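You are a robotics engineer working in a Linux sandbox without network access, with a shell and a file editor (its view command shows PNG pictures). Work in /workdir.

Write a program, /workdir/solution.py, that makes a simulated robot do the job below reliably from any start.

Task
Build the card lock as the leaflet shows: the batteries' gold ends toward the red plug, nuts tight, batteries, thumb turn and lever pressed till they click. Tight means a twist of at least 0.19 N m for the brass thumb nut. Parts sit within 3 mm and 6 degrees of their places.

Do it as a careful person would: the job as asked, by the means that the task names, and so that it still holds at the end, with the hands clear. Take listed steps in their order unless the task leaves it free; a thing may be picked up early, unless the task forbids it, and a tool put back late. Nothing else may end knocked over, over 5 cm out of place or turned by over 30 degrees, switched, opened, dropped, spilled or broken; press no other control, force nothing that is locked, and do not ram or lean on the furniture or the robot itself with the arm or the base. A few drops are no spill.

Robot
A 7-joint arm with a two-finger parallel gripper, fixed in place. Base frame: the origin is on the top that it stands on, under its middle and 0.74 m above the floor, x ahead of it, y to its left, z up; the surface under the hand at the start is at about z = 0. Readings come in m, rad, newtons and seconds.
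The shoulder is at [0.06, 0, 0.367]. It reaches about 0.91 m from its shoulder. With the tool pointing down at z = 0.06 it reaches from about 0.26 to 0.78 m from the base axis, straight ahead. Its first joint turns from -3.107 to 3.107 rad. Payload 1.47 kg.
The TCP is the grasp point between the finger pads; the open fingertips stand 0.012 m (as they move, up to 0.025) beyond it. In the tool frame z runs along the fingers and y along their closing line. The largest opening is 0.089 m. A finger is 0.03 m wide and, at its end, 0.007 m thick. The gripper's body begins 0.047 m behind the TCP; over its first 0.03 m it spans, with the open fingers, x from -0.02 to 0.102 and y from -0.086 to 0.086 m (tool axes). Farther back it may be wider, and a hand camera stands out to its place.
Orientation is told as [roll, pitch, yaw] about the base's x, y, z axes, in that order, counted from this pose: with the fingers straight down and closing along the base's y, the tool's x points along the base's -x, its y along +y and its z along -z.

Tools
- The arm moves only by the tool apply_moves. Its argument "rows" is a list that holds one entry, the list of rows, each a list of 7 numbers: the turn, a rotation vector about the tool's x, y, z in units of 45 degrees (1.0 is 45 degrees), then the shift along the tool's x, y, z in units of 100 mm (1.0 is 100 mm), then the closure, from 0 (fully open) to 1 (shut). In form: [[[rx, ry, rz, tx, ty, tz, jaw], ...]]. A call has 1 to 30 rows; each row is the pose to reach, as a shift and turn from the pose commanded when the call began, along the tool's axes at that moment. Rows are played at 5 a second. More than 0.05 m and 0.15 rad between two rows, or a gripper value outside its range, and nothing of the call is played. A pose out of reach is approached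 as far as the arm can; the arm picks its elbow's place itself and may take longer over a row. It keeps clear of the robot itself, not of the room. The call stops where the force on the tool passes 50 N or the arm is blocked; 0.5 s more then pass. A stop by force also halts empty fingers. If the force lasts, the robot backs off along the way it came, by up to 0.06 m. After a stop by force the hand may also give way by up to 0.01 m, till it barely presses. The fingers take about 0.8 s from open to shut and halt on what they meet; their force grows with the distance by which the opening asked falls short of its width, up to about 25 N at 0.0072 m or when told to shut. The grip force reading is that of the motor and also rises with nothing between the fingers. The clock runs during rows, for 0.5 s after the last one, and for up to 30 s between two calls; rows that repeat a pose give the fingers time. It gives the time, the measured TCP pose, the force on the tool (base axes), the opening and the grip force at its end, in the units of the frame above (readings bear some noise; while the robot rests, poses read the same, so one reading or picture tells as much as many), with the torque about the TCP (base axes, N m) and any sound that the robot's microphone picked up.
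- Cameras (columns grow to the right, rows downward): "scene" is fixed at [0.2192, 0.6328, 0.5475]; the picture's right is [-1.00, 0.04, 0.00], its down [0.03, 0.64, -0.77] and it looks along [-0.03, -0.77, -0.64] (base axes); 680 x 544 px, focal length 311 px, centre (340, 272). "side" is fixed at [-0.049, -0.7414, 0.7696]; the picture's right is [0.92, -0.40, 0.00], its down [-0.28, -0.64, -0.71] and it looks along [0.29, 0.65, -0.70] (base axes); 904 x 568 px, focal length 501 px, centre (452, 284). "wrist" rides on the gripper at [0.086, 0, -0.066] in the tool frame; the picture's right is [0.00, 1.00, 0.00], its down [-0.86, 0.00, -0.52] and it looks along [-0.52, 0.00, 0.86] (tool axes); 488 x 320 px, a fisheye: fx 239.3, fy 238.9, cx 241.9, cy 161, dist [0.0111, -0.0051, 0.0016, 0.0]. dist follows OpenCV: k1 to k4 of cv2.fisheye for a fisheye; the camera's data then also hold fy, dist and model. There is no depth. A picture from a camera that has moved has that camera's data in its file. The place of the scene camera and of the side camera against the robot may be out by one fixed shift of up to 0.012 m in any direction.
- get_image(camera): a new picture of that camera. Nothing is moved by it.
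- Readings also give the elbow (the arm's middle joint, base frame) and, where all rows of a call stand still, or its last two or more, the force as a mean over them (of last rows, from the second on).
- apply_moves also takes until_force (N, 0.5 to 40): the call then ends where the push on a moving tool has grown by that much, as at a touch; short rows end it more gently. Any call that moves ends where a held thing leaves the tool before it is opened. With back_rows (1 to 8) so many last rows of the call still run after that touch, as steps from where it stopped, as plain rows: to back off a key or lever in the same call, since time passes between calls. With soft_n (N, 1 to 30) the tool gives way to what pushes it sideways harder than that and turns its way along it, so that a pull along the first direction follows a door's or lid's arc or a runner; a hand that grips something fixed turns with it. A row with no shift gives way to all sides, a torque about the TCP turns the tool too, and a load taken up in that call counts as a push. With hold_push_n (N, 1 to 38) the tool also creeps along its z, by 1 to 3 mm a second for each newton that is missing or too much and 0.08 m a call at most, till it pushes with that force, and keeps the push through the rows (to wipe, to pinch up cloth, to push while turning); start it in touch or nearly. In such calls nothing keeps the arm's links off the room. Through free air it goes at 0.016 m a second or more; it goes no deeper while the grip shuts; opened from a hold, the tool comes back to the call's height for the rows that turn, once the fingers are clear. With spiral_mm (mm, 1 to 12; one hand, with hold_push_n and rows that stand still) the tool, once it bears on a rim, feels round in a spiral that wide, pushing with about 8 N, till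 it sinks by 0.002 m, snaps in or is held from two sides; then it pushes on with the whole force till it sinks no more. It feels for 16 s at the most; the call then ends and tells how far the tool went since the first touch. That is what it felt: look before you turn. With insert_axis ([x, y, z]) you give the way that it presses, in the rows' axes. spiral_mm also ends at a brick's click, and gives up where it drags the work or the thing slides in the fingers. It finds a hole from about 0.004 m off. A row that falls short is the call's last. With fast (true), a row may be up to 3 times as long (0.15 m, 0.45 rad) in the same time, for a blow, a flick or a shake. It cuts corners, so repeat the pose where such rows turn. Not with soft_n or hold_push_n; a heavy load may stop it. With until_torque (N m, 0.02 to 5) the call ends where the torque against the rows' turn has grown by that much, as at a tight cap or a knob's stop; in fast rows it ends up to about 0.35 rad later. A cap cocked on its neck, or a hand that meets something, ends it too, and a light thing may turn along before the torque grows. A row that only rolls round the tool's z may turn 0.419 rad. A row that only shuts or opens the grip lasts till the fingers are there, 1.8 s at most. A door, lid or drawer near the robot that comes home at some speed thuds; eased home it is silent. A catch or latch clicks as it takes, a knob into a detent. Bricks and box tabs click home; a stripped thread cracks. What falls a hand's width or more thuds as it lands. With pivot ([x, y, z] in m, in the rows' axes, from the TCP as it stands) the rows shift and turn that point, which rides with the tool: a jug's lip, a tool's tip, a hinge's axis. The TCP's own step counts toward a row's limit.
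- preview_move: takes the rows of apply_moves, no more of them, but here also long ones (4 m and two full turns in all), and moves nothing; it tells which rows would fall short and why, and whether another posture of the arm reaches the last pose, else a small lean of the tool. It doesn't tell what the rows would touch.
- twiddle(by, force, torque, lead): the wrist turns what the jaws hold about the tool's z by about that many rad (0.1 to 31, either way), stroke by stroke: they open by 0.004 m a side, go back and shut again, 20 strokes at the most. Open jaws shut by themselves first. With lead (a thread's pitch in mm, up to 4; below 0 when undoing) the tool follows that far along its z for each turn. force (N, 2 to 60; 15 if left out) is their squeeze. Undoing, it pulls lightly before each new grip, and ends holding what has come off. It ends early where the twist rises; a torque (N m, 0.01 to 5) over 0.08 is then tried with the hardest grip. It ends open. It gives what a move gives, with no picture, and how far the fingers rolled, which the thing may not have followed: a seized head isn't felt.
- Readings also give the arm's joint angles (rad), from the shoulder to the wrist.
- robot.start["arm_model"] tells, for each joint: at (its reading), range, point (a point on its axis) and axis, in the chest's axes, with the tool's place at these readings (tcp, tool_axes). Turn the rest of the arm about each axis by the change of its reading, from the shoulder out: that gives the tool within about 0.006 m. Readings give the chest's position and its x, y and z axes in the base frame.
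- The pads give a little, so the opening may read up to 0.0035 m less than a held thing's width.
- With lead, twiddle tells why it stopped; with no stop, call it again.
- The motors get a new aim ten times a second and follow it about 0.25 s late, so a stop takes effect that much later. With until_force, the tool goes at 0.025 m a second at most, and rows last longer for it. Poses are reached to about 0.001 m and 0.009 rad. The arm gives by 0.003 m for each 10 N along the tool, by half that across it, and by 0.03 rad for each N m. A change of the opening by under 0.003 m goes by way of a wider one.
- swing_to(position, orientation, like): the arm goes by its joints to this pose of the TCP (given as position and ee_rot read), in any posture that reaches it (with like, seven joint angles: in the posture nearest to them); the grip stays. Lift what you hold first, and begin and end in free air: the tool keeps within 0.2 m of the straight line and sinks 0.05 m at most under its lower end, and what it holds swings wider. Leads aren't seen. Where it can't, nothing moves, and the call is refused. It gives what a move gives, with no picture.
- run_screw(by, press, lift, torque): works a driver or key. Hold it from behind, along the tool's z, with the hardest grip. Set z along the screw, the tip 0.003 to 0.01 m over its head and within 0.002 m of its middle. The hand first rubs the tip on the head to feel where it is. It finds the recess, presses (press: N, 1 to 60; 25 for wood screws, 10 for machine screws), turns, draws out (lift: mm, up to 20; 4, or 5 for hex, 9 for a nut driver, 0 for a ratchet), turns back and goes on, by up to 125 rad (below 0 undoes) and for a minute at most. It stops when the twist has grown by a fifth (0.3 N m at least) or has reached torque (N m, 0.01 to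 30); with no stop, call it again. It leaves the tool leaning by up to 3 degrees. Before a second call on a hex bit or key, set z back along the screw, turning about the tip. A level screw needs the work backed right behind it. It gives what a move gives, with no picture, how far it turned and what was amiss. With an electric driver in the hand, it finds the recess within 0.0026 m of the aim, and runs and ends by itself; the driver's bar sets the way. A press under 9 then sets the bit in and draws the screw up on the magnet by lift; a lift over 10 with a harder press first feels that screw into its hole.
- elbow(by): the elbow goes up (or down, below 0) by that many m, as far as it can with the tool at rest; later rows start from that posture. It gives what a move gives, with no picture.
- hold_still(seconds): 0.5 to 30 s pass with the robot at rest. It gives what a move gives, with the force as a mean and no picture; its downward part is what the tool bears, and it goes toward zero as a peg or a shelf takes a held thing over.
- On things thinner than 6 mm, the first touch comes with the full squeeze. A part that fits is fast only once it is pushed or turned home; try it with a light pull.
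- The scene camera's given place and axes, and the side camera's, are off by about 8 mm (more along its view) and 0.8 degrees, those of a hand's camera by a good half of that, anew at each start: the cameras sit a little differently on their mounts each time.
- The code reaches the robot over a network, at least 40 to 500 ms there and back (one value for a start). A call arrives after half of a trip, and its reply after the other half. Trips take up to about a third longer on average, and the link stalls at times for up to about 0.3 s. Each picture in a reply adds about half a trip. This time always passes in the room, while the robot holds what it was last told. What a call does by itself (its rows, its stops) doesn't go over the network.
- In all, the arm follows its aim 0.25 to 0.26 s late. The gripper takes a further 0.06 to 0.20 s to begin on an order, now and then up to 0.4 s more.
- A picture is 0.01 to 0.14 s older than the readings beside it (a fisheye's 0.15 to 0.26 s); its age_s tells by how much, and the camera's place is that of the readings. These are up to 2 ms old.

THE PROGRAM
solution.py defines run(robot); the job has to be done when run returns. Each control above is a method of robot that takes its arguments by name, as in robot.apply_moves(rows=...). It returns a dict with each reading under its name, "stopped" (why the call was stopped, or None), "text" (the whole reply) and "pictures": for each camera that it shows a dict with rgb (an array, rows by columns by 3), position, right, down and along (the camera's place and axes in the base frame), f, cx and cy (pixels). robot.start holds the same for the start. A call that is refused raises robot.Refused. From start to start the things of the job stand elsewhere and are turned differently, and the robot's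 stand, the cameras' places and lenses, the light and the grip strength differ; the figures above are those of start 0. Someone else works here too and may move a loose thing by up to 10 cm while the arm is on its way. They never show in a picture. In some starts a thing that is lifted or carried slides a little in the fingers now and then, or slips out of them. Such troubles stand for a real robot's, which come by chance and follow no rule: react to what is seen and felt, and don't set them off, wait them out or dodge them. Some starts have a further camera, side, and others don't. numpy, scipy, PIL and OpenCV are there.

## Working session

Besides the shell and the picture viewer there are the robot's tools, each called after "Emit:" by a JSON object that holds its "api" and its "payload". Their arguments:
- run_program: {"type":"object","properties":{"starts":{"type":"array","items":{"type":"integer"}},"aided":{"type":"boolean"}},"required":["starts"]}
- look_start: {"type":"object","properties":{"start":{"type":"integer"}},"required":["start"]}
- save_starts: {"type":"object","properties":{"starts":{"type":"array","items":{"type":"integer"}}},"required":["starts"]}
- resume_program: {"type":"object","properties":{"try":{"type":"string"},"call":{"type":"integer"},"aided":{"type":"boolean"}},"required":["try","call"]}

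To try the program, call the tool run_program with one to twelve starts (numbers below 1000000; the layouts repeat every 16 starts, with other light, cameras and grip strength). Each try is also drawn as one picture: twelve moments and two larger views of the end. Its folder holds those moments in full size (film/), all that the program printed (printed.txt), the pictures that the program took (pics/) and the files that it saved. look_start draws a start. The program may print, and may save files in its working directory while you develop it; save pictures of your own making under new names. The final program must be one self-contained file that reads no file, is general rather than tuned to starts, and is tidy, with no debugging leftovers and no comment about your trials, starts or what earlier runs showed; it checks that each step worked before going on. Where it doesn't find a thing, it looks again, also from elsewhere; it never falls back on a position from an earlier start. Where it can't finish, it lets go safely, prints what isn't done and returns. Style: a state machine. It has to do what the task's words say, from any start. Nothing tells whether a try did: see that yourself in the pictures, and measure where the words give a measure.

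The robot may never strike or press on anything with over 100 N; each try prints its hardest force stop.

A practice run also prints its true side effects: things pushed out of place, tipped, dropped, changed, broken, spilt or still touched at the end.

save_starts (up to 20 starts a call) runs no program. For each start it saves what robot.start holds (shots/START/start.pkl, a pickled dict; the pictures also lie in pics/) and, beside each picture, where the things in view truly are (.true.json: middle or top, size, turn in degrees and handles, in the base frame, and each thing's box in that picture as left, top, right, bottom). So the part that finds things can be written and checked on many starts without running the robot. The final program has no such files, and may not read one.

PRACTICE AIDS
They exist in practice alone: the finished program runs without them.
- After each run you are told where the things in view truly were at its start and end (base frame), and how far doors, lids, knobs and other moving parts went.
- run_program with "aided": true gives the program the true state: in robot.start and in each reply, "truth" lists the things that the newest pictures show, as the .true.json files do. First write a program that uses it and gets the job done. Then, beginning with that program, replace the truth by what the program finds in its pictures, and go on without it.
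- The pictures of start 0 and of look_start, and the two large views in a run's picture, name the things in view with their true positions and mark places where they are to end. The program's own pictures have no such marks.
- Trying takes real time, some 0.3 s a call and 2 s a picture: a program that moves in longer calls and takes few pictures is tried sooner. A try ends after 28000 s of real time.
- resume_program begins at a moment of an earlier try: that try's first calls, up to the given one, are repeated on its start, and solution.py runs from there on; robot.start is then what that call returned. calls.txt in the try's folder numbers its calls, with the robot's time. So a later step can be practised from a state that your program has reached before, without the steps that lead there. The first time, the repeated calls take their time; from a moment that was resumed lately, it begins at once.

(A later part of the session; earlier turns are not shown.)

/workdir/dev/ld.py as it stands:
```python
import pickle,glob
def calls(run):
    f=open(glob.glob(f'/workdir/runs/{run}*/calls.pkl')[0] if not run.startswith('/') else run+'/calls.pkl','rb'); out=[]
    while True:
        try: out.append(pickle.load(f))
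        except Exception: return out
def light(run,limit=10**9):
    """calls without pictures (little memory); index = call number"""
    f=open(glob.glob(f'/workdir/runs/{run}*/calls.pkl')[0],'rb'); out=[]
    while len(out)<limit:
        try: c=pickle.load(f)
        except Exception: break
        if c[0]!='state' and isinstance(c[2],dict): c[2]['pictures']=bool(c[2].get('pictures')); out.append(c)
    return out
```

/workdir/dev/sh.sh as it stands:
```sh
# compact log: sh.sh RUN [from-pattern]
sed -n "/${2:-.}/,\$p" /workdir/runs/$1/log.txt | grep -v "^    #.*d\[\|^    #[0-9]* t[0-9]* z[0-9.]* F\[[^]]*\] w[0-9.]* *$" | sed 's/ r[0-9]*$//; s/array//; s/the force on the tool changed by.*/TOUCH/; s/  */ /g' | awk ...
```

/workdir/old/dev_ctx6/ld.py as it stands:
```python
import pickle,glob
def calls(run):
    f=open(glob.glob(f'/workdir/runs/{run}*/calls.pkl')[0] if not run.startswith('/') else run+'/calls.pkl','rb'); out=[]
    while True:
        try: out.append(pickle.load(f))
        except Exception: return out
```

```bash
cd /workdir/dev; cat dbg.py; cat logw.py; ls ../runs | tail -30; df -h /workdir | tail -1
```

```text
import os as _os, io as _io
_log=open('log.txt','w')
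def _say(*a): print(*a,file=_log,flush=True)
_STD={'stopped','text','time','position','ee_rot','ft_force','wrist_torque','grip_width','grip_force','joint angles','elbow',"joints allow a turn about the tool's z of",'chest position','chest axes','truth','pictures','mean force','stops so far'}
_NAMES={'square spindle':SPINDLE,'brass cam':CAM,'motor unit':MOTOR,'reader board':BOARD,'battery holder':HOLDER,'lock cover':COVER,'blue battery':BATTERY,'brass thumb nut':NUT,'thumb turn':THUMB_TURN,'lever handle':LEVER}
_G={k:v for k,v in globals().items() if isinstance(v,Kind) or (isinstance(v,type) and v.__module__==Job.__module__)}
_G.update({f'step{i}':s for i,s in enumerate(STEPS)})
_IDS={id(v):k for k,v in _G.items()}
class _P(_pickle.Pickler):
    def persistent_id(s,o): return _IDS.get(id(o))
class _U(_pickle.Unpickler):
    def persistent_load(s,k): return _G[k]
def _snapshot(job,n,name):
    d={k:v for k,v in job.__dict__.items() if k not in('arm','camera','views','before','evidence') and not callable(v)}; d['before']=[(q,v and (v.rgb,v.tool)) for q,v in job.before] if name in('recover','survey','begin_hunt') else [(q,None) for q,_ in job.before]; d['_after']=getattr(job.after_take,'__name__',None)
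    _os.makedirs('snap',exist_ok=True)
    with open(f'snap/{n}_{name}.pkl','wb') as f: _P(f).dump((d,job.camera.mount,job.camera.table_tone,job.arm.aim,job.arm.jaw))
def run(robot):
    robot=Logged(robot); first=None
    if robot.start['time']>0:
        src,n,first=open('/workdir/dev/resume.txt').read().split()
        start=_pickle.load(open(f'/workdir/runs/{src}/calls.pkl','rb'))[2]
        if 'pictures' not in start or not start['pictures']: start=_pickle.load(open(f'/workdir/runs/{src}/origin.pkl','rb'))
        _pickle.dump(start,open('origin.pkl','wb'))
        now=robot.start; robot.start=start; job=Job(robot)
        d,job.camera.mount,job.camera.table_tone,job.arm.aim,job.arm.jaw=_U(open(f'/workdir/runs/{src}/snap/{n}_{first}.pkl','rb')).load()
        d['before']=[(q,v and View(job.camera,*v,WIDEST)) for q,v in d['before']]; job.__dict__.update(d); robot.n=int(n); job.arm.call('hold_still',seconds=0.5)
    else: job=Job(robot)
    note=job.arm.note; cur=['']; clock=[0]; t0=_time.time()
    def noted(reply):
        note(reply); a=job.arm; clock[0]=reply['time']
        if cur[0]=='align' and job.held is not None and reply.get('truth'):
            P=a.at@job.held; c=[t for t in reply['truth'] if _NAMES.get(t['name']) is job.part.kind]
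            if c: t=min(c,key=lambda t:norm(P[:2,3]-t['centre'][:2])); _say('    inhand',(a.at[:3,:3].T@(np.r_[t['centre'][:2],t['foot_top_z'][0]]-carry(P,(0,0.0505*(job.part.kind is LEVER),0)))*1e3).round(1),'tilt',t['tilt'])
        extra={k:v for k,v in reply.items() if k not in _STD and not k.startswith('stopped in')}
        if cur[0] in _VERBOSE or a.stopped or extra:
            s=f'    #{robot.n} t{reply["time"]:.0f} z{a.at[2,3]*1e3:.1f} F{a.force.round()} w{a.width*1e3:.1f}'
            if job.target is not None and job.held is not None:
                D=inverse(job.target)@a.at@job.held; s+=f' d{(D[:3,3]*1e3).round(1)} r{(turn_of(D)*1e3).round()}'
            st=a.stopped or ''
            _say(s,'TOUCH' if 'by as much as was asked' in st else st[:150],extra or '')
    job.arm.note=noted
    def wrap_state(name):
        f=getattr(job,name)
        def g(*a,**k):
            cur[0]=name; kind=job.todo[0].kind.name if job.todo else ''; robot.tag=(name,kind,len(job.todo))
            if clock[0]>_LIMIT+(robot.start['time'] if first else 0): print('TIME CAP'); return None
            _say(f'#{robot.n}',name,kind,f't{clock[0]:.0f} r{_time.time()-t0:.0f}'); _snapshot(job,robot.n,name)
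            _pickle.dump(('state',{},dict(mount=job.camera.mount,tone=job.camera.table_tone,base=job.scene.base and job.scene.base.T,held=job.held,target=job.target,part=job.part and job.part.T,grasp=job.grasp and tuple(job.grasp),things=[(t.kind.name,t.T,t.grade,t.trust) for t in job.scene.things]),robot.tag,0),robot.f)
            try:
                if name in('approach','set_down') and job.after_take==job.set_down: _say('    pinch',f'w{job.grasp.width*1e3:.0f} cost {job.grasp.cost:.1f} lean',np.degrees([tilt_of(job.source.T@job.grasp.hold@FINGERS_DOWN),tilt_of(job.grasp.landing@job.grasp.hold@FINGERS_DOWN)]).round(),'lands',np.degrees(tilt_of(job.step.kind.righted(job.grasp.landing))).round())
                return (_HOOK(job,robot,name) if _HOOK else None) or f(*a,**k)
            except Setback as e: _say('  SETBACK',e); raise
        g.__name__=name; setattr(job,name,g)
    for name in _STATES: wrap_state(name)
    ms=job.measure_seat
    def measured(rows):
        c,m=ms(rows); _say('    seat',f'{c:.2f}',job.datum[:3,:3].T@m*1e3,'click',job.arm.has_clicked)
        if job.step.kind in(NUT,THUMB_TURN):
            fit=refine(COVER.looks[:2],job.datum@flat(0,0,.047),[v for _,v,_ in rows],ON_SEAT,(3,2,1.5,1.5)); _say('    cover',(carry(inverse(job.datum)@fit.T,(.05,0,0))[:2]-(.05,0))*1e3)
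        return c,m
    job.measure_seat=measured
    best,weigh=Locator.best,Locator.weigh
    def _weigh(L,*a): g=weigh(L,*a); L.__dict__.setdefault('log',[]).append(g); return g
    def _best(L,*a):
        g=best(L,*a); c=carry(g.T,L.kind.middle); B=inverse(job.scene.base.T); d=lambda g:f'[{np.degrees(tilt_of(g.T)):.0f}d v{g.votes*1e6:.0f} e{g.edges:.0f} c{g.certainty:.2f} d{g.doubt:.2f}]'
        tr=[t for t in robot.truth or [] if _NAMES.get(t['name']) is L.kind]; t=min(tr,key=lambda t:norm(L.point-t['centre']),default=None)
        other=max([h for h in L.log if abs(tilt_of(h.T)-tilt_of(g.T))>0.3],key=lambda h:h.votes/max(abs(g.votes),1e-6)+.8*h.edges/max(abs(g.edges),1)-h.doubt,default=None)
        lo,hi=carry(g.T,L.kind.shell.points).min(0),carry(g.T,L.kind.shell.points).max(0)
        _say('    found',d(g),(carry(B,c)*1e3).round(),'n',len(L.evidence),'next',other and d(other),'TRUE' if t else '',t and (t['tilt'],((lo+hi)/2-t['centre']).round(4)*1e3))
        return g
    Locator.best,Locator.weigh=_best,_weigh
    if first: job.after_take=getattr(job,job._after or 'bring'); job.find_lock=getattr(job,first)
    if _os.path.exists('/workdir/dev/exp.py') and first: exec(open('/workdir/dev/exp.py').read(),{**globals(),**locals()}); return
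    job.run()
_STATES='find_lock calibrate record survey start_afresh choose approach take set_down bring align lower insert centre tighten release press verify regrip begin_hunt hunt inspect recover finish'.split()
_LIMIT=2600
_VERBOSE=('insert','centre','release','press','tighten','regrip')
_HOOK=None


import pickle as _pickle, time as _time
np.set_printoptions(precision=2,suppress=True,linewidth=200)
class Logged:
    """dev only: records every call"""
    def __init__(s,robot):
        s._r=robot; s.start=robot.start; s.Refused=robot.Refused; s.tag=''; s.n=0
        s.f=open('calls.pkl','wb'); _pickle.dump(('start',{},dict(robot.start),'',0),s.f); s.truth=robot.start.get('truth')
    def __getattr__(s,name):
        fn=getattr(s._r,name)
        def call(**kw):
            t=_time.time()
            try: r=fn(**kw)
            except s._r.Refused as e:
                _pickle.dump((name,kw,str(e),s.tag,_time.time()-t),s.f); s.f.flush(); raise
            s.n+=1
            if r.get('truth') is not None and r.get('pictures'): s.truth=r['truth']
            _pickle.dump((name,kw,dict(r),s.tag,_time.time()-t),s.f); s.f.flush()
            return r
        return call
026_start76
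027_start70
028_start70
029_start65
029_start67
029_start68
029_start69
030_start80
030_start81
030_start83
030_start85
030_start88
030_start91
030_start92
030_start93
031_start80
032_start80
032_start83
033_start100
033_start101
033_start103
033_start104
033_start106
033_start109
033_start110
033_start111
033_start114
033_start97
033_start98
033_start99
/dev/vda        252G  8.0G   74G  10% /
```

```bash
cd /workdir; grep -n "SETBACK\|found\|pinch\|DROP" runs/033_start114/log.txt | head -50; grep -n "SETBACK\|found\|pinch\|DROP\|seat" runs/033_start109/log.txt | cut -c1-200 | head -70
```

```text
81:    pinch w16 cost 1.8 lean [41. 41.] lands 0.0
84:    pinch w16 cost 1.8 lean [41. 41.] lands 0.0
88:    found [0d v2779 e289 c0.96 d-0.30] [-525. -166.    3.] n 3 next [180d v1278 e-2 c0.39 d0.00] TRUE (0, array([-0. , -0.1, -0. ]))
108:    pinch w14 cost 1.0 lean [3. 3.] lands 0.0
111:    pinch w14 cost 1.0 lean [3. 3.] lands 0.0
115:    found [0d v14142 e543 c0.82 d-0.30] [-453.  159.    6.] n 3 next [180d v11771 e181 c0.73 d0.00] TRUE (0, array([-0.1,  0.1, -0.7]))
184:  SETBACK no way to the battery
189:  SETBACK no way to the battery
194:  SETBACK no way to the battery
199:  SETBACK no way to the battery
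204:  SETBACK no way to the battery
210:    pinch w48 cost 3.7 lean [10. 10.] lands 0.0
212:  SETBACK a pose was out of reach
217:  SETBACK no way to the battery
223:    pinch w49 cost 3.5 lean [9. 9.] lands 0.0
225:  SETBACK a pose was out of reach
228:  SETBACK a pose was out of reach
231:  SETBACK a pose was out of reach
234:  SETBACK a pose was out of reach
237:  SETBACK a pose was out of reach
34:    seat 0.95 [ 0.16 -0.14 -0.22] click False
51:    seat 0.75 [-0.59  0.33 -0.  ] click False
57:  SETBACK the part slipped out of the fingers
62:    found [0d v2160 e172 c1.09 d0.00] [242.  28.   5.] n 3 next [90d v1236 e-9 c0.48 d0.00] TRUE (0, array([-0.3, -0.3, -0.5]))
78:    seat 0.97 [-0.64  0.63  0.13] click False
95:    seat 1.03 [ 0.38 -0.09  0.26] click False
169:    seat 0.69 [-1.35  0.36  2.84] click False
201:    seat 0.99 [-1.15  0.32 -2.78] click False
217:    seat 0.99 [-2.15  0.58 -2.79] click False
233:    seat 1.01 [-3.06  0.72 -2.93] click False
249:    seat 1.02 [-4.23  1.27 -2.9 ] click False
250:  SETBACK the battery isn't on its seat
255:    found [4d v1944 e153 c0.93 d0.15] [-106.  -14.   55.] n 6 next [90d v936 e0 c0.42 d0.00] TRUE (0, array([0. , 0.4, 1.1]))
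258:    pinch w14 cost 2.4 lean [34. 38.] lands 0.0
261:    pinch w14 cost 2.4 lean [34. 38.] lands 0.0
265:    found [0d v1679 e171 c1.04 d-0.30] [-211. -127.    7.] n 3 next [90d v110 e3 c0.38 d0.00] TRUE (0, array([-0. ,  0.6, -0. ]))
290:    seat 0.68 [-0.38 -1.69  0.89] click False
313:    seat 0.93 [0.1  0.77 0.73] click True
320:  SETBACK the part slipped out of the fingers
325:    found [0d v1703 e159 c1.02 d0.00] [-116. -179.    7.] n 3 next [90d v-37 e-21 c0.28 d0.00] TRUE (36, array([-0.6,  0.3, -0. ]))
350:    seat 0.03 [-0.18  0.43  0.58] click False
351:  SETBACK the battery isn't on its seat
356:    found [0d v1676 e141 c0.96 d0.00] [ -45. -182.    7.] n 3 next [90d v160 e-14 c0.34 d0.00] TRUE (89, array([-0.1, -0.2, -0. ]))
381:    seat 0.97 [ 0.03  0.55 -3.12] click False
395:    seat 0.92 [-0.68  0.98 -3.55] click False
396:  SETBACK the battery isn't on its seat
401:    found [2d v2255 e133 c0.88 d0.00] [-48. -14.  55.] n 6 next [90d v1371 e-33 c0.39 d0.00] TRUE (90, array([-0.1, -0.2,  1. ]))
415:    seat 1.05 [-1.52 -1.81 -2.62] click False
429:    seat 0.94 [-1.74  1.26 -3.46] click False
433:    pinch w50 cost 0.9 lean [9. 9.] lands 0.0
436:    pinch w50 cost 0.9 lean [9. 9.] lands 0.0
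440:    found [0d v1670 e153 c0.98 d-0.30] [-459.  -56.    7.] n 3 next [90d v215 e-12 c0.35 d0.00] TRUE (0, array([-0.4,  0.3, -0. ]))
446:  SETBACK the part slipped out of the fingers
451:    found [0d v1702 e166 c1.04 d0.00] [-418.  -24.    7.] n 3 next [90d v130 e-11 c0.34 d0.00] TRUE (71, array([ 0.3, -0. , -0. ]))
457:  SETBACK the part slipped out of the fingers
462:    found [0d v1671 e155 c1.03 d0.00] [-349.   -6.    7.] n 3 next [90d v116 e-18 c0.32 d0.00] TRUE (79, array([ 0.3,  0. , -0. ]))
484:    seat 0.89 [ 0.37 -0.3   0.46] click True
604:  SETBACK the cover doesn't go on
609:    found [0d v43296 e567 c1.11 d-0.30] [-407.  -74.   13.] n 3 next [180d v43215 e307 c1.11 d0.00] TRUE (0, array([ 0.4,  0.4, -0.5]))
728:  SETBACK the cover doesn't go on
733:    found [0d v46451 e520 c1.08 d-0.30] [-406. -146.   13.] n 3 next [180d v45105 e255 c1.03 d0.00] TRUE (0, array([-0.1, -0.4, -0.5]))
```

```bash
cd /workdir; sed -n 96,250p runs/033_start109/log.txt | sed 's/the force on the tool changed by.*/TOUCH/' | cut -c1-170
```

```text
#229 survey battery holder t467 r574
#229 choose battery holder t467 r574
#231 approach battery holder t477 r580
#239 take battery holder t490 r592
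#242 bring battery holder t496 r598
#245 align battery holder t505 r611
    inhand [ 0.9 -0.3  6.2] tilt 0
#247 lower battery holder t507 r615
#249 insert battery holder t510 r618
    #250 t512 z87.3 F[-1. -0.  0.] w50.8 d[-0.4 -0.2  5.4] r[-2. -3.  1.] TOUCH 
    #251 t514 z89.1 F[-0. -0.  0.] w50.8 d[-0.  -0.   7.2] r[-2. -3. -1.]  
    #252 t515 z89.8 F[-1.  0. -0.] w50.8 d[-0.5  0.7  7.8] r[-5.  4.  0.]  
    #253 t517 z87.3 F[-0.  0. -1.] w50.8 d[-0.6  0.2  5.3] r[-7. -0. -1.] TOUCH 
    #254 t518 z89.1 F[-0. -2. -0.] w50.8 d[-0.4  0.5  7.1] r[ 2.  2. -1.]  
    #255 t519 z89.1 F[-2. -2.  0.] w50.8 d[-0.4  0.6  7.1] r[ 2.  2. -1.]  
    #256 t521 z87.0 F[-1. -2.  1.] w50.8 d[-0.5 -0.3  5. ] r[ 3.  2. -2.] TOUCH 
    #257 t522 z88.1 F[-2. -2. -1.] w50.8 d[-0.7 -0.6  6.2] r[-0. -2. -3.]  
    #258 t523 z89.5 F[-2. -3.  1.] w50.8 d[-0.4 -0.7  7.6] r[ 0. -3.  4.]  
    #259 t525 z86.9 F[ 0. -1.  1.] w50.8 d[-0.6 -0.6  5. ] r[ 2. -1.  6.] TOUCH 
    #260 t526 z88.3 F[-2. -1. -1.] w50.8 d[-0.4 -1.4  6.4] r[ 0. -3.  6.]  
    #261 t528 z89.5 F[-0.  0. -1.] w50.8 d[ 0.1 -0.9  7.5] r[-3.  5. -3.]  
    #262 t530 z86.9 F[-0. -1.  1.] w50.8 d[ 0.2 -0.5  4.9] r[-3.  5. -3.] TOUCH 
    #263 t531 z88.8 F[-0.  0.  0.] w50.8 d[ 0.2 -0.8  6.8] r[-3.  5. -3.]  
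    #264 t532 z88.6 F[ 0.  0. -1.] w50.8 d[ 1.4 -0.2  6.7] r[-0. -3. -3.]  
    #265 t534 z86.7 F[-0.  0.  0.] w50.8 d[0.7 0.8 4.8] r[-0. -3. -3.] TOUCH 
    #266 t535 z88.6 F[ 0.  1. -1.] w50.8 d[ 1.4 -0.1  6.7] r[-0. -3. -3.]  
    #267 t536 z88.1 F[0. 1. 0.] w50.8 d[0.4 2.  6.1] r[ 9. -0.  7.]  
    #268 t538 z86.7 F[-0.  1.  1.] w50.8 d[0.5 1.7 4.8] r[ 7. -1.  5.] TOUCH 
    #269 t539 z88.5 F[0. 1. 0.] w50.8 d[0.4 1.8 6.5] r[4. 7. 5.]  
    #270 t541 z89.1 F[-0. -1. -0.] w50.8 d[-0.6  1.2  7.1] r[-3. -0.  6.] TOUCH 
    #271 t542 z86.6 F[-0.  1.  0.] w50.8 d[-0.6  1.1  4.6] r[-5. -0.  4.] TOUCH 
    #272 t544 z88.5 F[ 1.  0. -1.] w50.8 d[-0.5  1.   6.5] r[-3. -0.  6.]  
    #273 t545 z87.8 F[-0. -0. -1.] w50.8 d[-0.6 -0.1  5.9] r[-5. -1. -8.] TOUCH 
    #274 t547 z86.5 F[-0. -0. -0.] w50.8 d[-0.5  0.1  4.6] r[-5. -1. -8.] TOUCH 
    #275 t548 z88.5 F[ 0.  1. -0.] w50.8 d[-0.4  0.1  6.6] r[-5. -1. -7.]  
    #276 t549 z87.7 F[-2. -2. -0.] w50.8 d[-0.6 -0.6  5.8] r[ 3. -2. -4.]  
    #277 t551 z86.5 F[-2. -2.  3.] w50.8 d[-0.5 -0.8  4.6] r[ 2. -3. -0.] TOUCH 
    #278 t552 z87.0 F[-2. -3. -2.] w50.8 d[-0.5 -1.2  5.1] r[ 2. -5. -1.]  
    #279 t553 z88.2 F[-4. -3. -1.] w50.8 d[-0.7 -2.8  6.3] r[-3. -5.  0.]  
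    #280 t555 z86.4 F[-1. -0.  0.] w50.8 d[-0.7 -2.7  4.5] r[-3. -5.  0.] TOUCH 
    #281 t556 z87.9 F[-0.  0. -0.] w50.8 d[-0.6 -2.8  6. ] r[-4. -3.  2.]  
    #282 t558 z89.0 F[-1.  0. -0.] w50.8 d[ 0.5 -2.4  7.1] r[-4. -3.  1.]  
    #283 t560 z86.2 F[0. 0. 0.] w50.8 d[-0.6 -2.5  4.2] r[-1.  4.  1.] TOUCH 
    #284 t561 z88.3 F[-0. -1.  0.] w50.8 d[-0.4 -2.8  6.3] r[-1.  4.  1.]  
    #285 t562 z87.9 F[-1. -0. -0.] w50.8 d[ 1.3 -1.6  6. ] r[ 2. -3.  3.]  
    #286 t564 z86.1 F[-0.  1.  1.] w50.8 d[ 1.7 -1.5  4.2] r[ 2. -3.  3.] TOUCH 
    #287 t565 z87.9 F[ 0. -1. -0.] w50.8 d[ 1.5 -0.9  6. ] r[ 2. -3.  3.]  
    #288 t566 z88.0 F[-0. -1. -0.] w50.8 d[ 1.8 -1.8  6. ] r[-2.  2. -6.]  
    #289 t568 z86.1 F[-1. -0.  1.] w50.8 d[ 2.  -1.5  4.1] r[-2.  2. -4.] TOUCH 
    #290 t569 z87.8 F[-0.  0. -0.] w50.8 d[ 1.9 -1.6  5.8] r[-2.  2. -4.]  
    #291 t571 z88.5 F[ 0. -0.  0.] w50.8 d[2.5 0.3 6.5] r[-2.  2.  4.]  
    #292 t572 z85.7 F[-0.  0.  1.] w50.8 d[2.8 0.3 3.7] r[-1.  2.  2.] TOUCH 
    #293 t574 z87.7 F[ 1.  0. -0.] w50.8 d[ 2.  -0.4  5.7] r[-2.  2.  5.]  
    #294 t575 z87.4 F[-0. -0. -0.] w50.8 d[2.7 1.4 5.5] r[ 2. -5. -5.]  
    #295 t576 z85.8 F[-0. -0.  1.] w50.8 d[1.9 2.1 3.9] r[ 2. -5. -5.] TOUCH 
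    #296 t578 z87.7 F[-1.  0. -1.] w50.8 d[2.2 2.1 5.8] r[ 2. -5. -5.]  
    #297 t579 z87.5 F[-0. -0. -0.] w50.8 d[0.  1.2 5.5] r[-2.  2.  4.]  
    #298 t581 z86.0 F[ 1.  0. -0.] w50.8 d[0.9 1.6 4. ] r[-2.  2.  4.] TOUCH 
    #299 t582 z88.0 F[ 0. -0.  0.] w50.8 d[0.4 1.8 6. ] r[-2.  2.  4.]  
    #300 t583 z87.6 F[-1.  0. -0.] w50.8 d[-0.8  2.3  5.6] r[-2.  2.  4.]  
    #301 t585 z85.9 F[-0.  0.  1.] w50.8 d[-0.6  3.1  3.9] r[ 4.  4. -2.] TOUCH 
    #302 t587 z105.1 F[-0.  0. -0.] w50.8 d[ 0.5 -0.7 23.1] r[-2.  2. -3.]  
#302 align battery holder t587 r706
    inhand [ 7.5 -0.5 -3.4] tilt 2
#304 lower battery holder t588 r709
#306 insert battery holder t592 r713
    #307 t595 z92.2 F[-0.  0.  0.] w50.8 d[-0.   0.  -3.9] r[-0. -1. -3.]  
#307 release battery holder t595 r717
    #308 t597 z92.2 F[ 0. -0. -0.] w60.7 d[-0.   0.  -3.9] r[-0. -1. -3.]  
    #309 t599 z92.2 F[ 0. -0.  1.] w60.7  
    #310 t600 z101.2 F[-0.  1. -0.] w60.7  
    #311 t602 z141.1 F[-0. -0.  1.] w60.7  
#311 verify battery holder t602 r722
    seat 0.69 [-1.35  0.36  2.84] click False
#321 survey battery t620 r742
#321 choose battery t620 r742
#324 approach battery t628 r747
#332 take battery t641 r760
#335 bring battery t646 r764
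#337 align battery t651 r771
    inhand [0.2 0.4 0.5] tilt 0
#339 lower battery t653 r774
#341 insert battery t657 r777
    #342 t658 z92.7 F[1. 0. 2.] w14.2 d[-0.2 -0.1 13.1] r[-2.  5.  0.] TOUCH 
    #343 t660 z94.5 F[ 0. -1.  0.] w14.2 d[ 0.3 -0.4 14.9] r[-4.  5.  0.]  
    #344 t661 z95.0 F[ 2. -1. -0.] w14.2 d[-0.8  0.8 15.4] r[-0. -4. -1.]  
    #345 t663 z93.4 F[-0. -0.  1.] w14.2 d[-1.4  0.8 13.8] r[ 0. -3.  0.] TOUCH 
    #346 t664 z95.2 F[ 0.  1. -1.] w14.2 d[-0.5  1.1 15.6] r[ 0. -3.  0.]  
    #347 t665 z95.4 F[-1.  0. -0.] w14.2 d[-1.3 -0.6 15.8] r[ 9. -0. -1.]  
    #348 t668 z80.5 F[ 0. -0. -1.] w14.2 d[-0.6 -0.   0.9] r[-4.  5.  2.]  
#348 release battery t668 r788
    #349 t670 z81.1 F[-1.  0.  0.] w22.2 d[-0.7  0.1  1.5] r[-2.  5.  0.]  
    #350 t672 z81.1 F[-1. -0.  1.] w22.2  
    #351 t673 z91.7 F[0. 0. 0.] w22.2  
    #352 t675 z131.6 F[ 1. -0.  1.] w22.2  
#352 press battery t675 r793
    #353 t677 z131.4 F[-0.  1.  0.] w0.0  
    #354 t678 z114.0 F[1. 1. 0.] w0.0  
    #355 t683 z85.3 F[0. 0. 0.] w0.0 TOUCH 
    #356 t686 z85.1 F[-0. -0.  3.] w0.0 TOUCH 
    #357 t687 z113.7 F[-1.  1.  0.] w0.0  
    #358 t692 z85.3 F[-0.  1.  1.] w0.0 TOUCH 
    #359 t695 z85.2 F[-2. -2.  4.] w0.0 TOUCH 
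    #360 t697 z133.2 F[0. 1. 0.] w0.0  
#360 verify battery t697 r810
    seat 0.99 [-1.15  0.32 -2.78] click False
#371 regrip battery t717 r835
    #372 t721 z200.5 F[0. 0. 0.] w21.7  
    #373 t726 z200.0 F[-1. -0. -0.] w21.7  
    #374 t728 z146.4 F[ 0.  1. -0.] w21.7  
    #375 t731 z106.7 F[-0. -1.  1.] w21.7  
#375 press battery t731 r844
    #376 t732 z106.9 F[-0. -0. -0.] w0.1  
    #377 t734 z114.2 F[-0.  0.  0.] w0.1  
    #378 t739 z85.2 F[-0.  1.  1.] w0.1 TOUCH 
    #379 t741 z85.1 F[-1. -1.  4.] w0.1 stopped in row 7: the force on the tool passed its limit at 50 N (the readings are from after the stop); the commanded pose is now
    #380 t743 z112.6 F[ 0. -1.  0.] w0.1  
    #381 t748 z85.1 F[0. 0. 0.] w0.1 TOUCH 
    #382 t751 z85.3 F[-1. -1.  3.] w0.1 TOUCH 
    #383 t753 z133.3 F[ 0. -0. -1.] w0.1  
#383 verify battery t753 r864
    seat 0.99 [-2.15  0.58 -2.79] click False
#394 regrip battery t773 r885
    #395 t777 z200.5 F[-0. -0. -0.] w21.4  
    #396 t782 z199.9 F[0. 0. 0.] w21.4  
    #397 t785 z146.2 F[-0. -0.  0.] w21.4  
    #398 t787 z106.8 F[ 0.  0. -0.] w21.4  
#398 press battery t787 r898
    #399 t789 z107.1 F[-0.  0.  0.] w0.0  
    #400 t790 z114.0 F[ 0.  0. -0.] w0.0  
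    #401 t796 z85.1 F[-0.  0.  1.] w0.0 TOUCH 
    #402 t798 z85.0 F[-0.  1.  3.] w0.0 TOUCH 
    #403 t800 z113.3 F[0. 0. 0.] w0.0  
    #404 t805 z85.1 F[-0.  1.  1.] w0.0 TOUCH 
    #405 t808 z85.2 F[-0. -1.  3.] w0.0 TOUCH 
    #406 t810 z132.8 F[ 1. -1.  1.] w0.0  
#406 verify battery t810 r913
    seat 1.01 [-3.06  0.72 -2.93] click False
#417 regrip battery t830 r936
    #418 t835 z200.5 F[0. 0. 0.] w21.6  
    #419 t840 z199.6 F[-0.  0.  0.] w21.6  
    #420 t843 z146.4 F[-0.  0. -0.] w21.6  
    #421 t846 z107.4 F[ 0. -1. -0.] w21.6  
#421 press battery t846 r946
    #422 t848 z107.6 F[ 1. -0.  0.] w0.0  
    #423 t849 z113.7 F[-0. -1. -0.] w0.0  
    #424 t854 z85.1 F[ 0. -0.  1.] w0.0 TOUCH 
    #425 t857 z85.1 F[-1. -0.  4.] w0.0 TOUCH 
    #426 t858 z113.1 F[ 0.  0. -0.] w0.0  
    #427 t864 z85.1 F[ 1. -0.  1.] w0.0 TOUCH 
    #428 t866 z84.9 F[-1.  0.  3.] w0.0 TOUCH 
    #429 t868 z133.5 F[-1. -1.  0.] w0.0  
#429 verify battery t868 r961
    seat 1.02 [-4.23  1.27 -2.9 ] click False
  SETBACK the battery isn't on its seat
```

```bash
cd /workdir; grep -A8 "align battery holder" runs/033_start1{00,03,10}/log.txt runs/033_start9{8,9}/log.txt | sed 's/the force on the tool changed by.*/TOUCH/' | cut -c1-150 | grep "inhand\|TOUCH\|d\[" | head -30; cat dev/t90.py; cat dev/t84.py; grep -h -B1 "inhand" runs/03[0-3]*/log.txt | grep -v "^--" | paste - - | awk '{k=$3" "$4; s=$0; sub(/.*inhand/,"",s); print k,s}' | sort | awk '{a=$0; gsub(/[\[\]]/," ",a); n=split(a,f," "); x=f[n-4];y=f[n-3];z=f[n-2];t=f[n]; if (x*x>4||z*z>4||t>1) print}'
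```

```text
runs/033_start100/log.txt-    inhand [0.2 0.3 1. ] tilt 0
runs/033_start100/log.txt-    #288 t482 z72.3 F[-1.  0.  0.] w51.0 d[0.6 0.3 1. ] r[-0. -0.  0.] stopped in row 8: the force on the tool passed its li
runs/033_start100/log.txt-    #289 t483 z71.9 F[-0. -0. -0.] w60.3 d[0.1 0.7 0.6] r[2. 0. 2.]  
runs/033_start103/log.txt-    inhand [ 0.7 -0.1  0.4] tilt 0
runs/033_start103/log.txt-    #206 t314 z70.4 F[ 2.  1. -1.] w51.9 d[-0.2 -0.1  0.1] r[-2.  2.  2.] TOUCH 
runs/033_start103/log.txt-    #207 t315 z70.4 F[ 0. -1. -1.] w60.5 d[-0.7 -1.1  0.1] r[-2. -0.  2.]  
runs/033_start110/log.txt-    inhand [ 0.1 -0.2  0.2] tilt 0
runs/033_start110/log.txt-    #263 t454 z70.7 F[1. 0. 1.] w51.9 d[-0.4  0.1 -0.2] r[-2. -3.  0.] TOUCH 
runs/033_start110/log.txt-    #264 t455 z70.7 F[-0. -0. -0.] w60.6 d[-0.4  0.1 -0.2] r[-2. -3.  0.]  
runs/033_start98/log.txt-    inhand [ 0.2 -0.3  0.1] tilt 0
runs/033_start98/log.txt-    #323 t562 z70.8 F[ 1. -1.  1.] w51.9 d[-0.2 -0.1 -0. ] r[-3.  0. -5.] TOUCH 
runs/033_start98/log.txt-    #324 t563 z70.8 F[ 0.  1. -0.] w60.5 d[-0.3 -0.1 -0. ] r[-3. -0.  3.]  
runs/033_start99/log.txt-    inhand [0.2 0.2 7.1] tilt 0
runs/033_start99/log.txt-    #238 t417 z87.4 F[0. 0. 0.] w50.7 d[ 0.1 -0.4  9.8] r[ 0. -2.  1.] TOUCH 
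runs/033_start99/log.txt-    #239 t418 z89.3 F[-0. -1. -1.] w50.7 d[ 0.3 -0.6 11.7] r[ 0. -2.  1.]  
runs/033_start99/log.txt-    #240 t419 z89.3 F[ 0.  0. -0.] w50.7 d[ 0.4  1.5 11.6] r[-7.  9.  2.]  
runs/033_start99/log.txt-    #241 t420 z87.6 F[ 0. -1.  2.] w50.7 d[0.5 1.3 9.9] r[-7.  7.  2.] TOUCH 
runs/033_start99/log.txt-    #242 t421 z89.9 F[-0. -0.  0.] w50.7 d[ 0.2  1.3 12.2] r[2. 7. 1.]  
runs/033_start99/log.txt-    inhand [ 4.8  0.3 -0.1] tilt 0
runs/033_start99/log.txt-    #295 t481 z86.4 F[-0.  0. -0.] w50.7 d[-0.1  0.6  8.7] r[-2.  7. -0.] TOUCH 
runs/033_start99/log.txt-    #296 t482 z88.4 F[-0.  0. -1.] w50.7 d[-0.2 -0.7 10.7] r[-2.  7. -0.]  
runs/033_start99/log.txt-    #297 t483 z87.9 F[ 0.  0. -1.] w50.7 d[ 0.1  2.  10.3] r[-3. -2. -0.]  
runs/033_start99/log.txt-    #298 t484 z86.2 F[1. 0. 0.] w50.7 d[0.1 1.9 8.6] r[-3. -2. -0.] TOUCH 
runs/033_start99/log.txt-    #299 t485 z88.0 F[ 0. -0. -1.] w50.7 d[ 0.4  1.8 10.4] r[-3. -2. -0.]  
runs/033_start99/log.txt-    inhand [-0.8 -0.3  0.3] tilt 0
runs/033_start99/log.txt-    #384 t606 z70.6 F[0. 0. 1.] w52.2 d[-0.3  0.2  0.3] r[-0. -7. -0.] TOUCH 
runs/033_start99/log.txt-    #385 t608 z70.6 F[-0. -1.  0.] w60.6 d[-0.3  0.1  0.3] r[-0. -7. -0.]  
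exec(open('/workdir/dev/p0_head.py').read()); exec(open('/workdir/dev/ld.py').read())
import sys
np.set_printoptions(precision=1,suppress=True,linewidth=200)
run,name=sys.argv[1:3]; C=light(run)
for lo,hi in zip(*[iter(map(int,sys.argv[3:]))]*2):
    for n in range(lo,hi+1):
        nm,kw,r,tag,_=C[n]
        if 'position' not in r: continue
        T=tool_pose(r); tr=[t for t in r.get('truth') or [] if name in t['name']]; t=min(tr,key=lambda t:norm(T[:3,3]-t['centre']),default=None)
        print(n,tag[0],nm[:5],T[:3,3]*1e3,'lean',np.degrees(tilt_of(T@FINGERS_DOWN)).round(),'w',round(r['grip_width']*1e3,1),np.array(r['ft_force']),t and (t['tilt'],np.array(t['foot_top_z'])*1e3,T[:3,:3].T@(t['centre']-T[:3,3])*1e3),r.get('heard',''))
    print()
exec(open('/workdir/dev/t71.py').read().split("if __name__")[0])
def some_views(run,lo,hi):
    f=open(f'/workdir/runs/{run}/calls.pkl','rb'); c=pickle.load(f); cam=Camera(c[2]); last=c[2]; n=0; V=[]
    while n<hi:
        try: name,kw,r,tag,_=pickle.load(f)
        except Exception: break
        if name=='state': cam.mount,cam.table_tone=r['mount'],r['tone']; continue
        if not isinstance(r,dict): continue
        n+=1
        if 'position' in r: last=r
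        if name=='get_image' and n>=lo:
            v=View(cam,r['pictures']['wrist']['rgb'],tool_pose(last),last['grip_width']); v.tag=tag; v.index=n
            v.truth=[(NAMES[t['name']],tpose(t),t) for t in r.get('truth') or [] if t['name'] in NAMES]; V.append(v)
    return V
if 't84' in sys.argv[0]:
    run='029_start65'; V=some_views(run,337,421); job=snap(run,367,'begin_hunt'); ims=[]; old=[v for v in V if v.tag[0]=='verify']
    for v in V:
        if v.tag[0] in('hunt','begin_hunt'):
            e=Evidence(BATTERY,v,job.scene,min(old,key=lambda o:norm(o.eye-v.eye)) if v.tag[0]=='begin_hunt' else None); job.clues=[]; job.note_clues(e)
            im=np.ascontiguousarray(v.rgb).copy(); im[e.news&(e.depth>0)]=(255,0,255)
            for c in job.clues: cv2.circle(im,tuple(v.project(c).astype(int)),14,(0,255,0),2)
            print(v.index,v.tag[0],[(c*1e3).round() for c in job.clues]); ims.append(im)
    save('a',grid(ims[:12],3))
battery holder  [ 0.9 -0.3  6.2] tilt 0
battery holder  [ 4.8  0.3 -0.1] tilt 0
battery holder  [ 7.5 -0.5 -3.4] tilt 2
battery holder  [0.2 0.2 7.1] tilt 0
battery t1134  [-0.  -0.4  2.4] tilt 0
battery t1289  [ 0.4 -0.1  2.6] tilt 38
battery t1437  [ 0.1 -0.6  2. ] tilt 90
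battery t1968  [-0.5  0.3  1.8] tilt 79
battery t354  [ 0.2 -0.1  1. ] tilt 3
battery t476  [-0.  -0.5  2. ] tilt 156
battery t715  [-0.2  0.3  0.4] tilt 2
battery t779  [-0.2 -0.2  0. ] tilt 2
battery t788  [-0.1 -0.1  2.4] tilt 127
cover t1055  [ 1.9 -0.1  6. ] tilt 0
nut t1148  [1.  0.4 3.3] tilt 0
```

```bash
cd /workdir/dev; cat > t99.py <<'E'
exec(open('/workdir/dev/p0_head.py').read()); exec(open('/workdir/dev/ld.py').read())
import sys
np.set_printoptions(precision=1,suppress=True,linewidth=200)
run,name=sys.argv[1:3]; C=light(run); B=None; last=None
for n,(nm,kw,r,tag,_) in enumerate(C):
    for t in r.get('truth') or []:
        if 'lock base' in t['name'] and B is None: B=t; print({k:v for k,v in t.items() if k!='box'})
    tr=[t for t in r.get('truth') or [] if name in t['name']]
    if tr and r['pictures']:
        t=tr[0]; key=(np.round(np.array(t['centre'])*1e3/1.5).tolist(),t['tilt'],round(t.get('turn') or 0))
        if key!=last: print(n,tag and tag[:2],np.array(t['centre'])*1e3,'tilt',t['tilt'],'turn',t.get('turn'),np.array(t['foot_top_z'])*1e3)
        last=key
E
timeout 300 python3 t99.py 033_start109 holder | head -40; cat p2_fit.py
```

```text
0  [469. 128.   9.] tilt 0 turn None [ 0. 17.]
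247 ('align', 'battery holder') [354. -36.  73.] tilt 0 turn None [64. 81.]
304 ('align', 'battery holder') [357. -31.  85.] tilt 2 turn None [74. 95.]
315 ('verify', 'battery holder') [360. -30.  69.] tilt 11 turn None [50. 89.]
339 ('align', 'battery') [363. -43.  62.] tilt 17 turn None [44. 80.]
365 ('verify', 'battery') [377. -59.  55.] tilt 9 turn None [43. 68.]
562 ('verify', 'battery') [374. -58.  56.] tilt 0 turn None [47. 64.]
930 ('verify', 'battery') [375. -58.  56.] tilt 0 turn None [47. 64.]
1224 ('inspect', 'cover') [375. -57.  56.] tilt 0 turn None [47. 64.]


# ---------------------------------------------------------------- fitting a shape to the edges in pictures

ON_TABLE = (0.01, 0.01, 0, 0, 0, 0.3)  # how far a pose may be off: three shifts and three turns in its own frame
ON_SEAT = (0.002, 0.002, 0, 0, 0, 0.025)
Fit = namedtuple("Fit", "T match count spread")  # match is the share of its `count` edge points that the pictures show


def edge_offsets(view, pixels, normals, reach):
    """How far along its normal the picture's edge lies from each pixel, and how plainly it shows (0 to 1)."""
    steps = np.arange(-reach - 1, reach + 1.01, 0.5)
    grid = (pixels[:, None, None] + steps[:, None, None] * normals[:, None, None]
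            + np.array([[-1], [0], [1]]) * (normals[:, None, None, ::-1] * [1, -1]))
    profile = sample(view.soft, grid, cv2.INTER_CUBIC).mean(2)
    slope = norm(profile[:, 2:] - profile[:, :-2])
    inner = slope[:, 1:-1]
    peaks = inner * (inner >= slope[:, 2:]) * (inner > slope[:, :-2]) * np.exp(-(steps[2:-2] / reach) ** 2)
    rows, best = np.arange(len(pixels)), peaks.argmax(1)
    before, top, after = (slope[rows, best + k] for k in range(3))
    between = 0.25 * ((before - after) / np.minimum(before - 2 * top + after, -1e-6)).clip(-2, 2)
    return steps[2:-2][best] + between, np.clip(top / 0.6, 0, 1) * (peaks.max(1) > 0.1)


def seen_edges(looks, T, view, others):
    """The shape's edge points that the view shows (in the shape's frame), their pixels and the normals there."""
    eye = carry(inverse(T), view.eye)
    outlines = [solid.outline(eye, 2.5 * norm(eye - solid.T[:3, 3]) / view.camera.focal[0]) for solid in looks]
    points, ways = (np.vstack(column) for column in zip(*outlines))
    pixels = view.project(carry(T, points))
    along = view.project(carry(T, points + ways * MM)) - pixels
    keep = view.shows(pixels) & (norm(along) > 0.2) & ~hidden(points, eye, looks)
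    keep &= ~hidden(carry(T, points), view.eye, others)
    return points[keep], pixels[keep], along[keep, ::-1] * [1, -1] / norm(along[keep])[:, None]


def refine(looks, T, views, slack=ON_TABLE, reaches=(4, 3, 2, 2, 1.5), others=(), mount_slack=(0,) * 6):
    """Fits the pose, and with mount_slack the camera's place on the hand too, to the edges in the views."""
    camera, slack = views[0].camera, np.r_[slack, mount_slack]
    free, moved = np.flatnonzero(slack), np.zeros(12)
    first, mount = T, camera.mount
    for reach in reaches:
        slopes, offsets, plain = [], [], []
        for view in views:
            points, pixels, normals = seen_edges(looks, T, view, others)
            if len(points):
                nudged = [view.camera.project(carry(inverse(view.place @ pose(d[6:9], d[9:])) @ T @ pose(d[:3], d[3:6]),
                                                    points)) for d in np.eye(12)[free] * 1e-5]
                slopes.append(((np.array(nudged) - pixels) * normals).sum(-1).T * 1e5 * slack[free])
                offset, shown = edge_offsets(view, pixels, normals, reach)
                offsets.append(offset)
                plain.append(shown)
        if not slopes:
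            return Fit(T, 0.0, 0, slack[:6])
        slopes, offsets, plain = np.vstack(slopes), np.concatenate(offsets), np.concatenate(plain)
        misses = offsets
        for _ in range(5):
            weights = plain / (1 + (misses / (reach / 4)) ** 2) / (reach / 4) ** 2
            covariance = np.linalg.inv((slopes.T * weights) @ slopes + np.eye(len(free)))
            step = covariance @ (slopes.T @ (weights * offsets) - moved[free] / slack[free])
            misses = offsets - slopes @ step
        moved[free] += step * slack[free]
        T, camera.mount = first @ pose(moved[:3], moved[3:6]), mount @ pose(moved[6:9], moved[9:])
    spread = np.zeros(12)
    spread[free] = np.sqrt(covariance.diagonal()) * slack[free]
    return Fit(T, float(np.mean(np.minimum(plain * 2.5, 1) / (1 + (misses / 0.75) ** 4))), len(misses), spread[:6])
```

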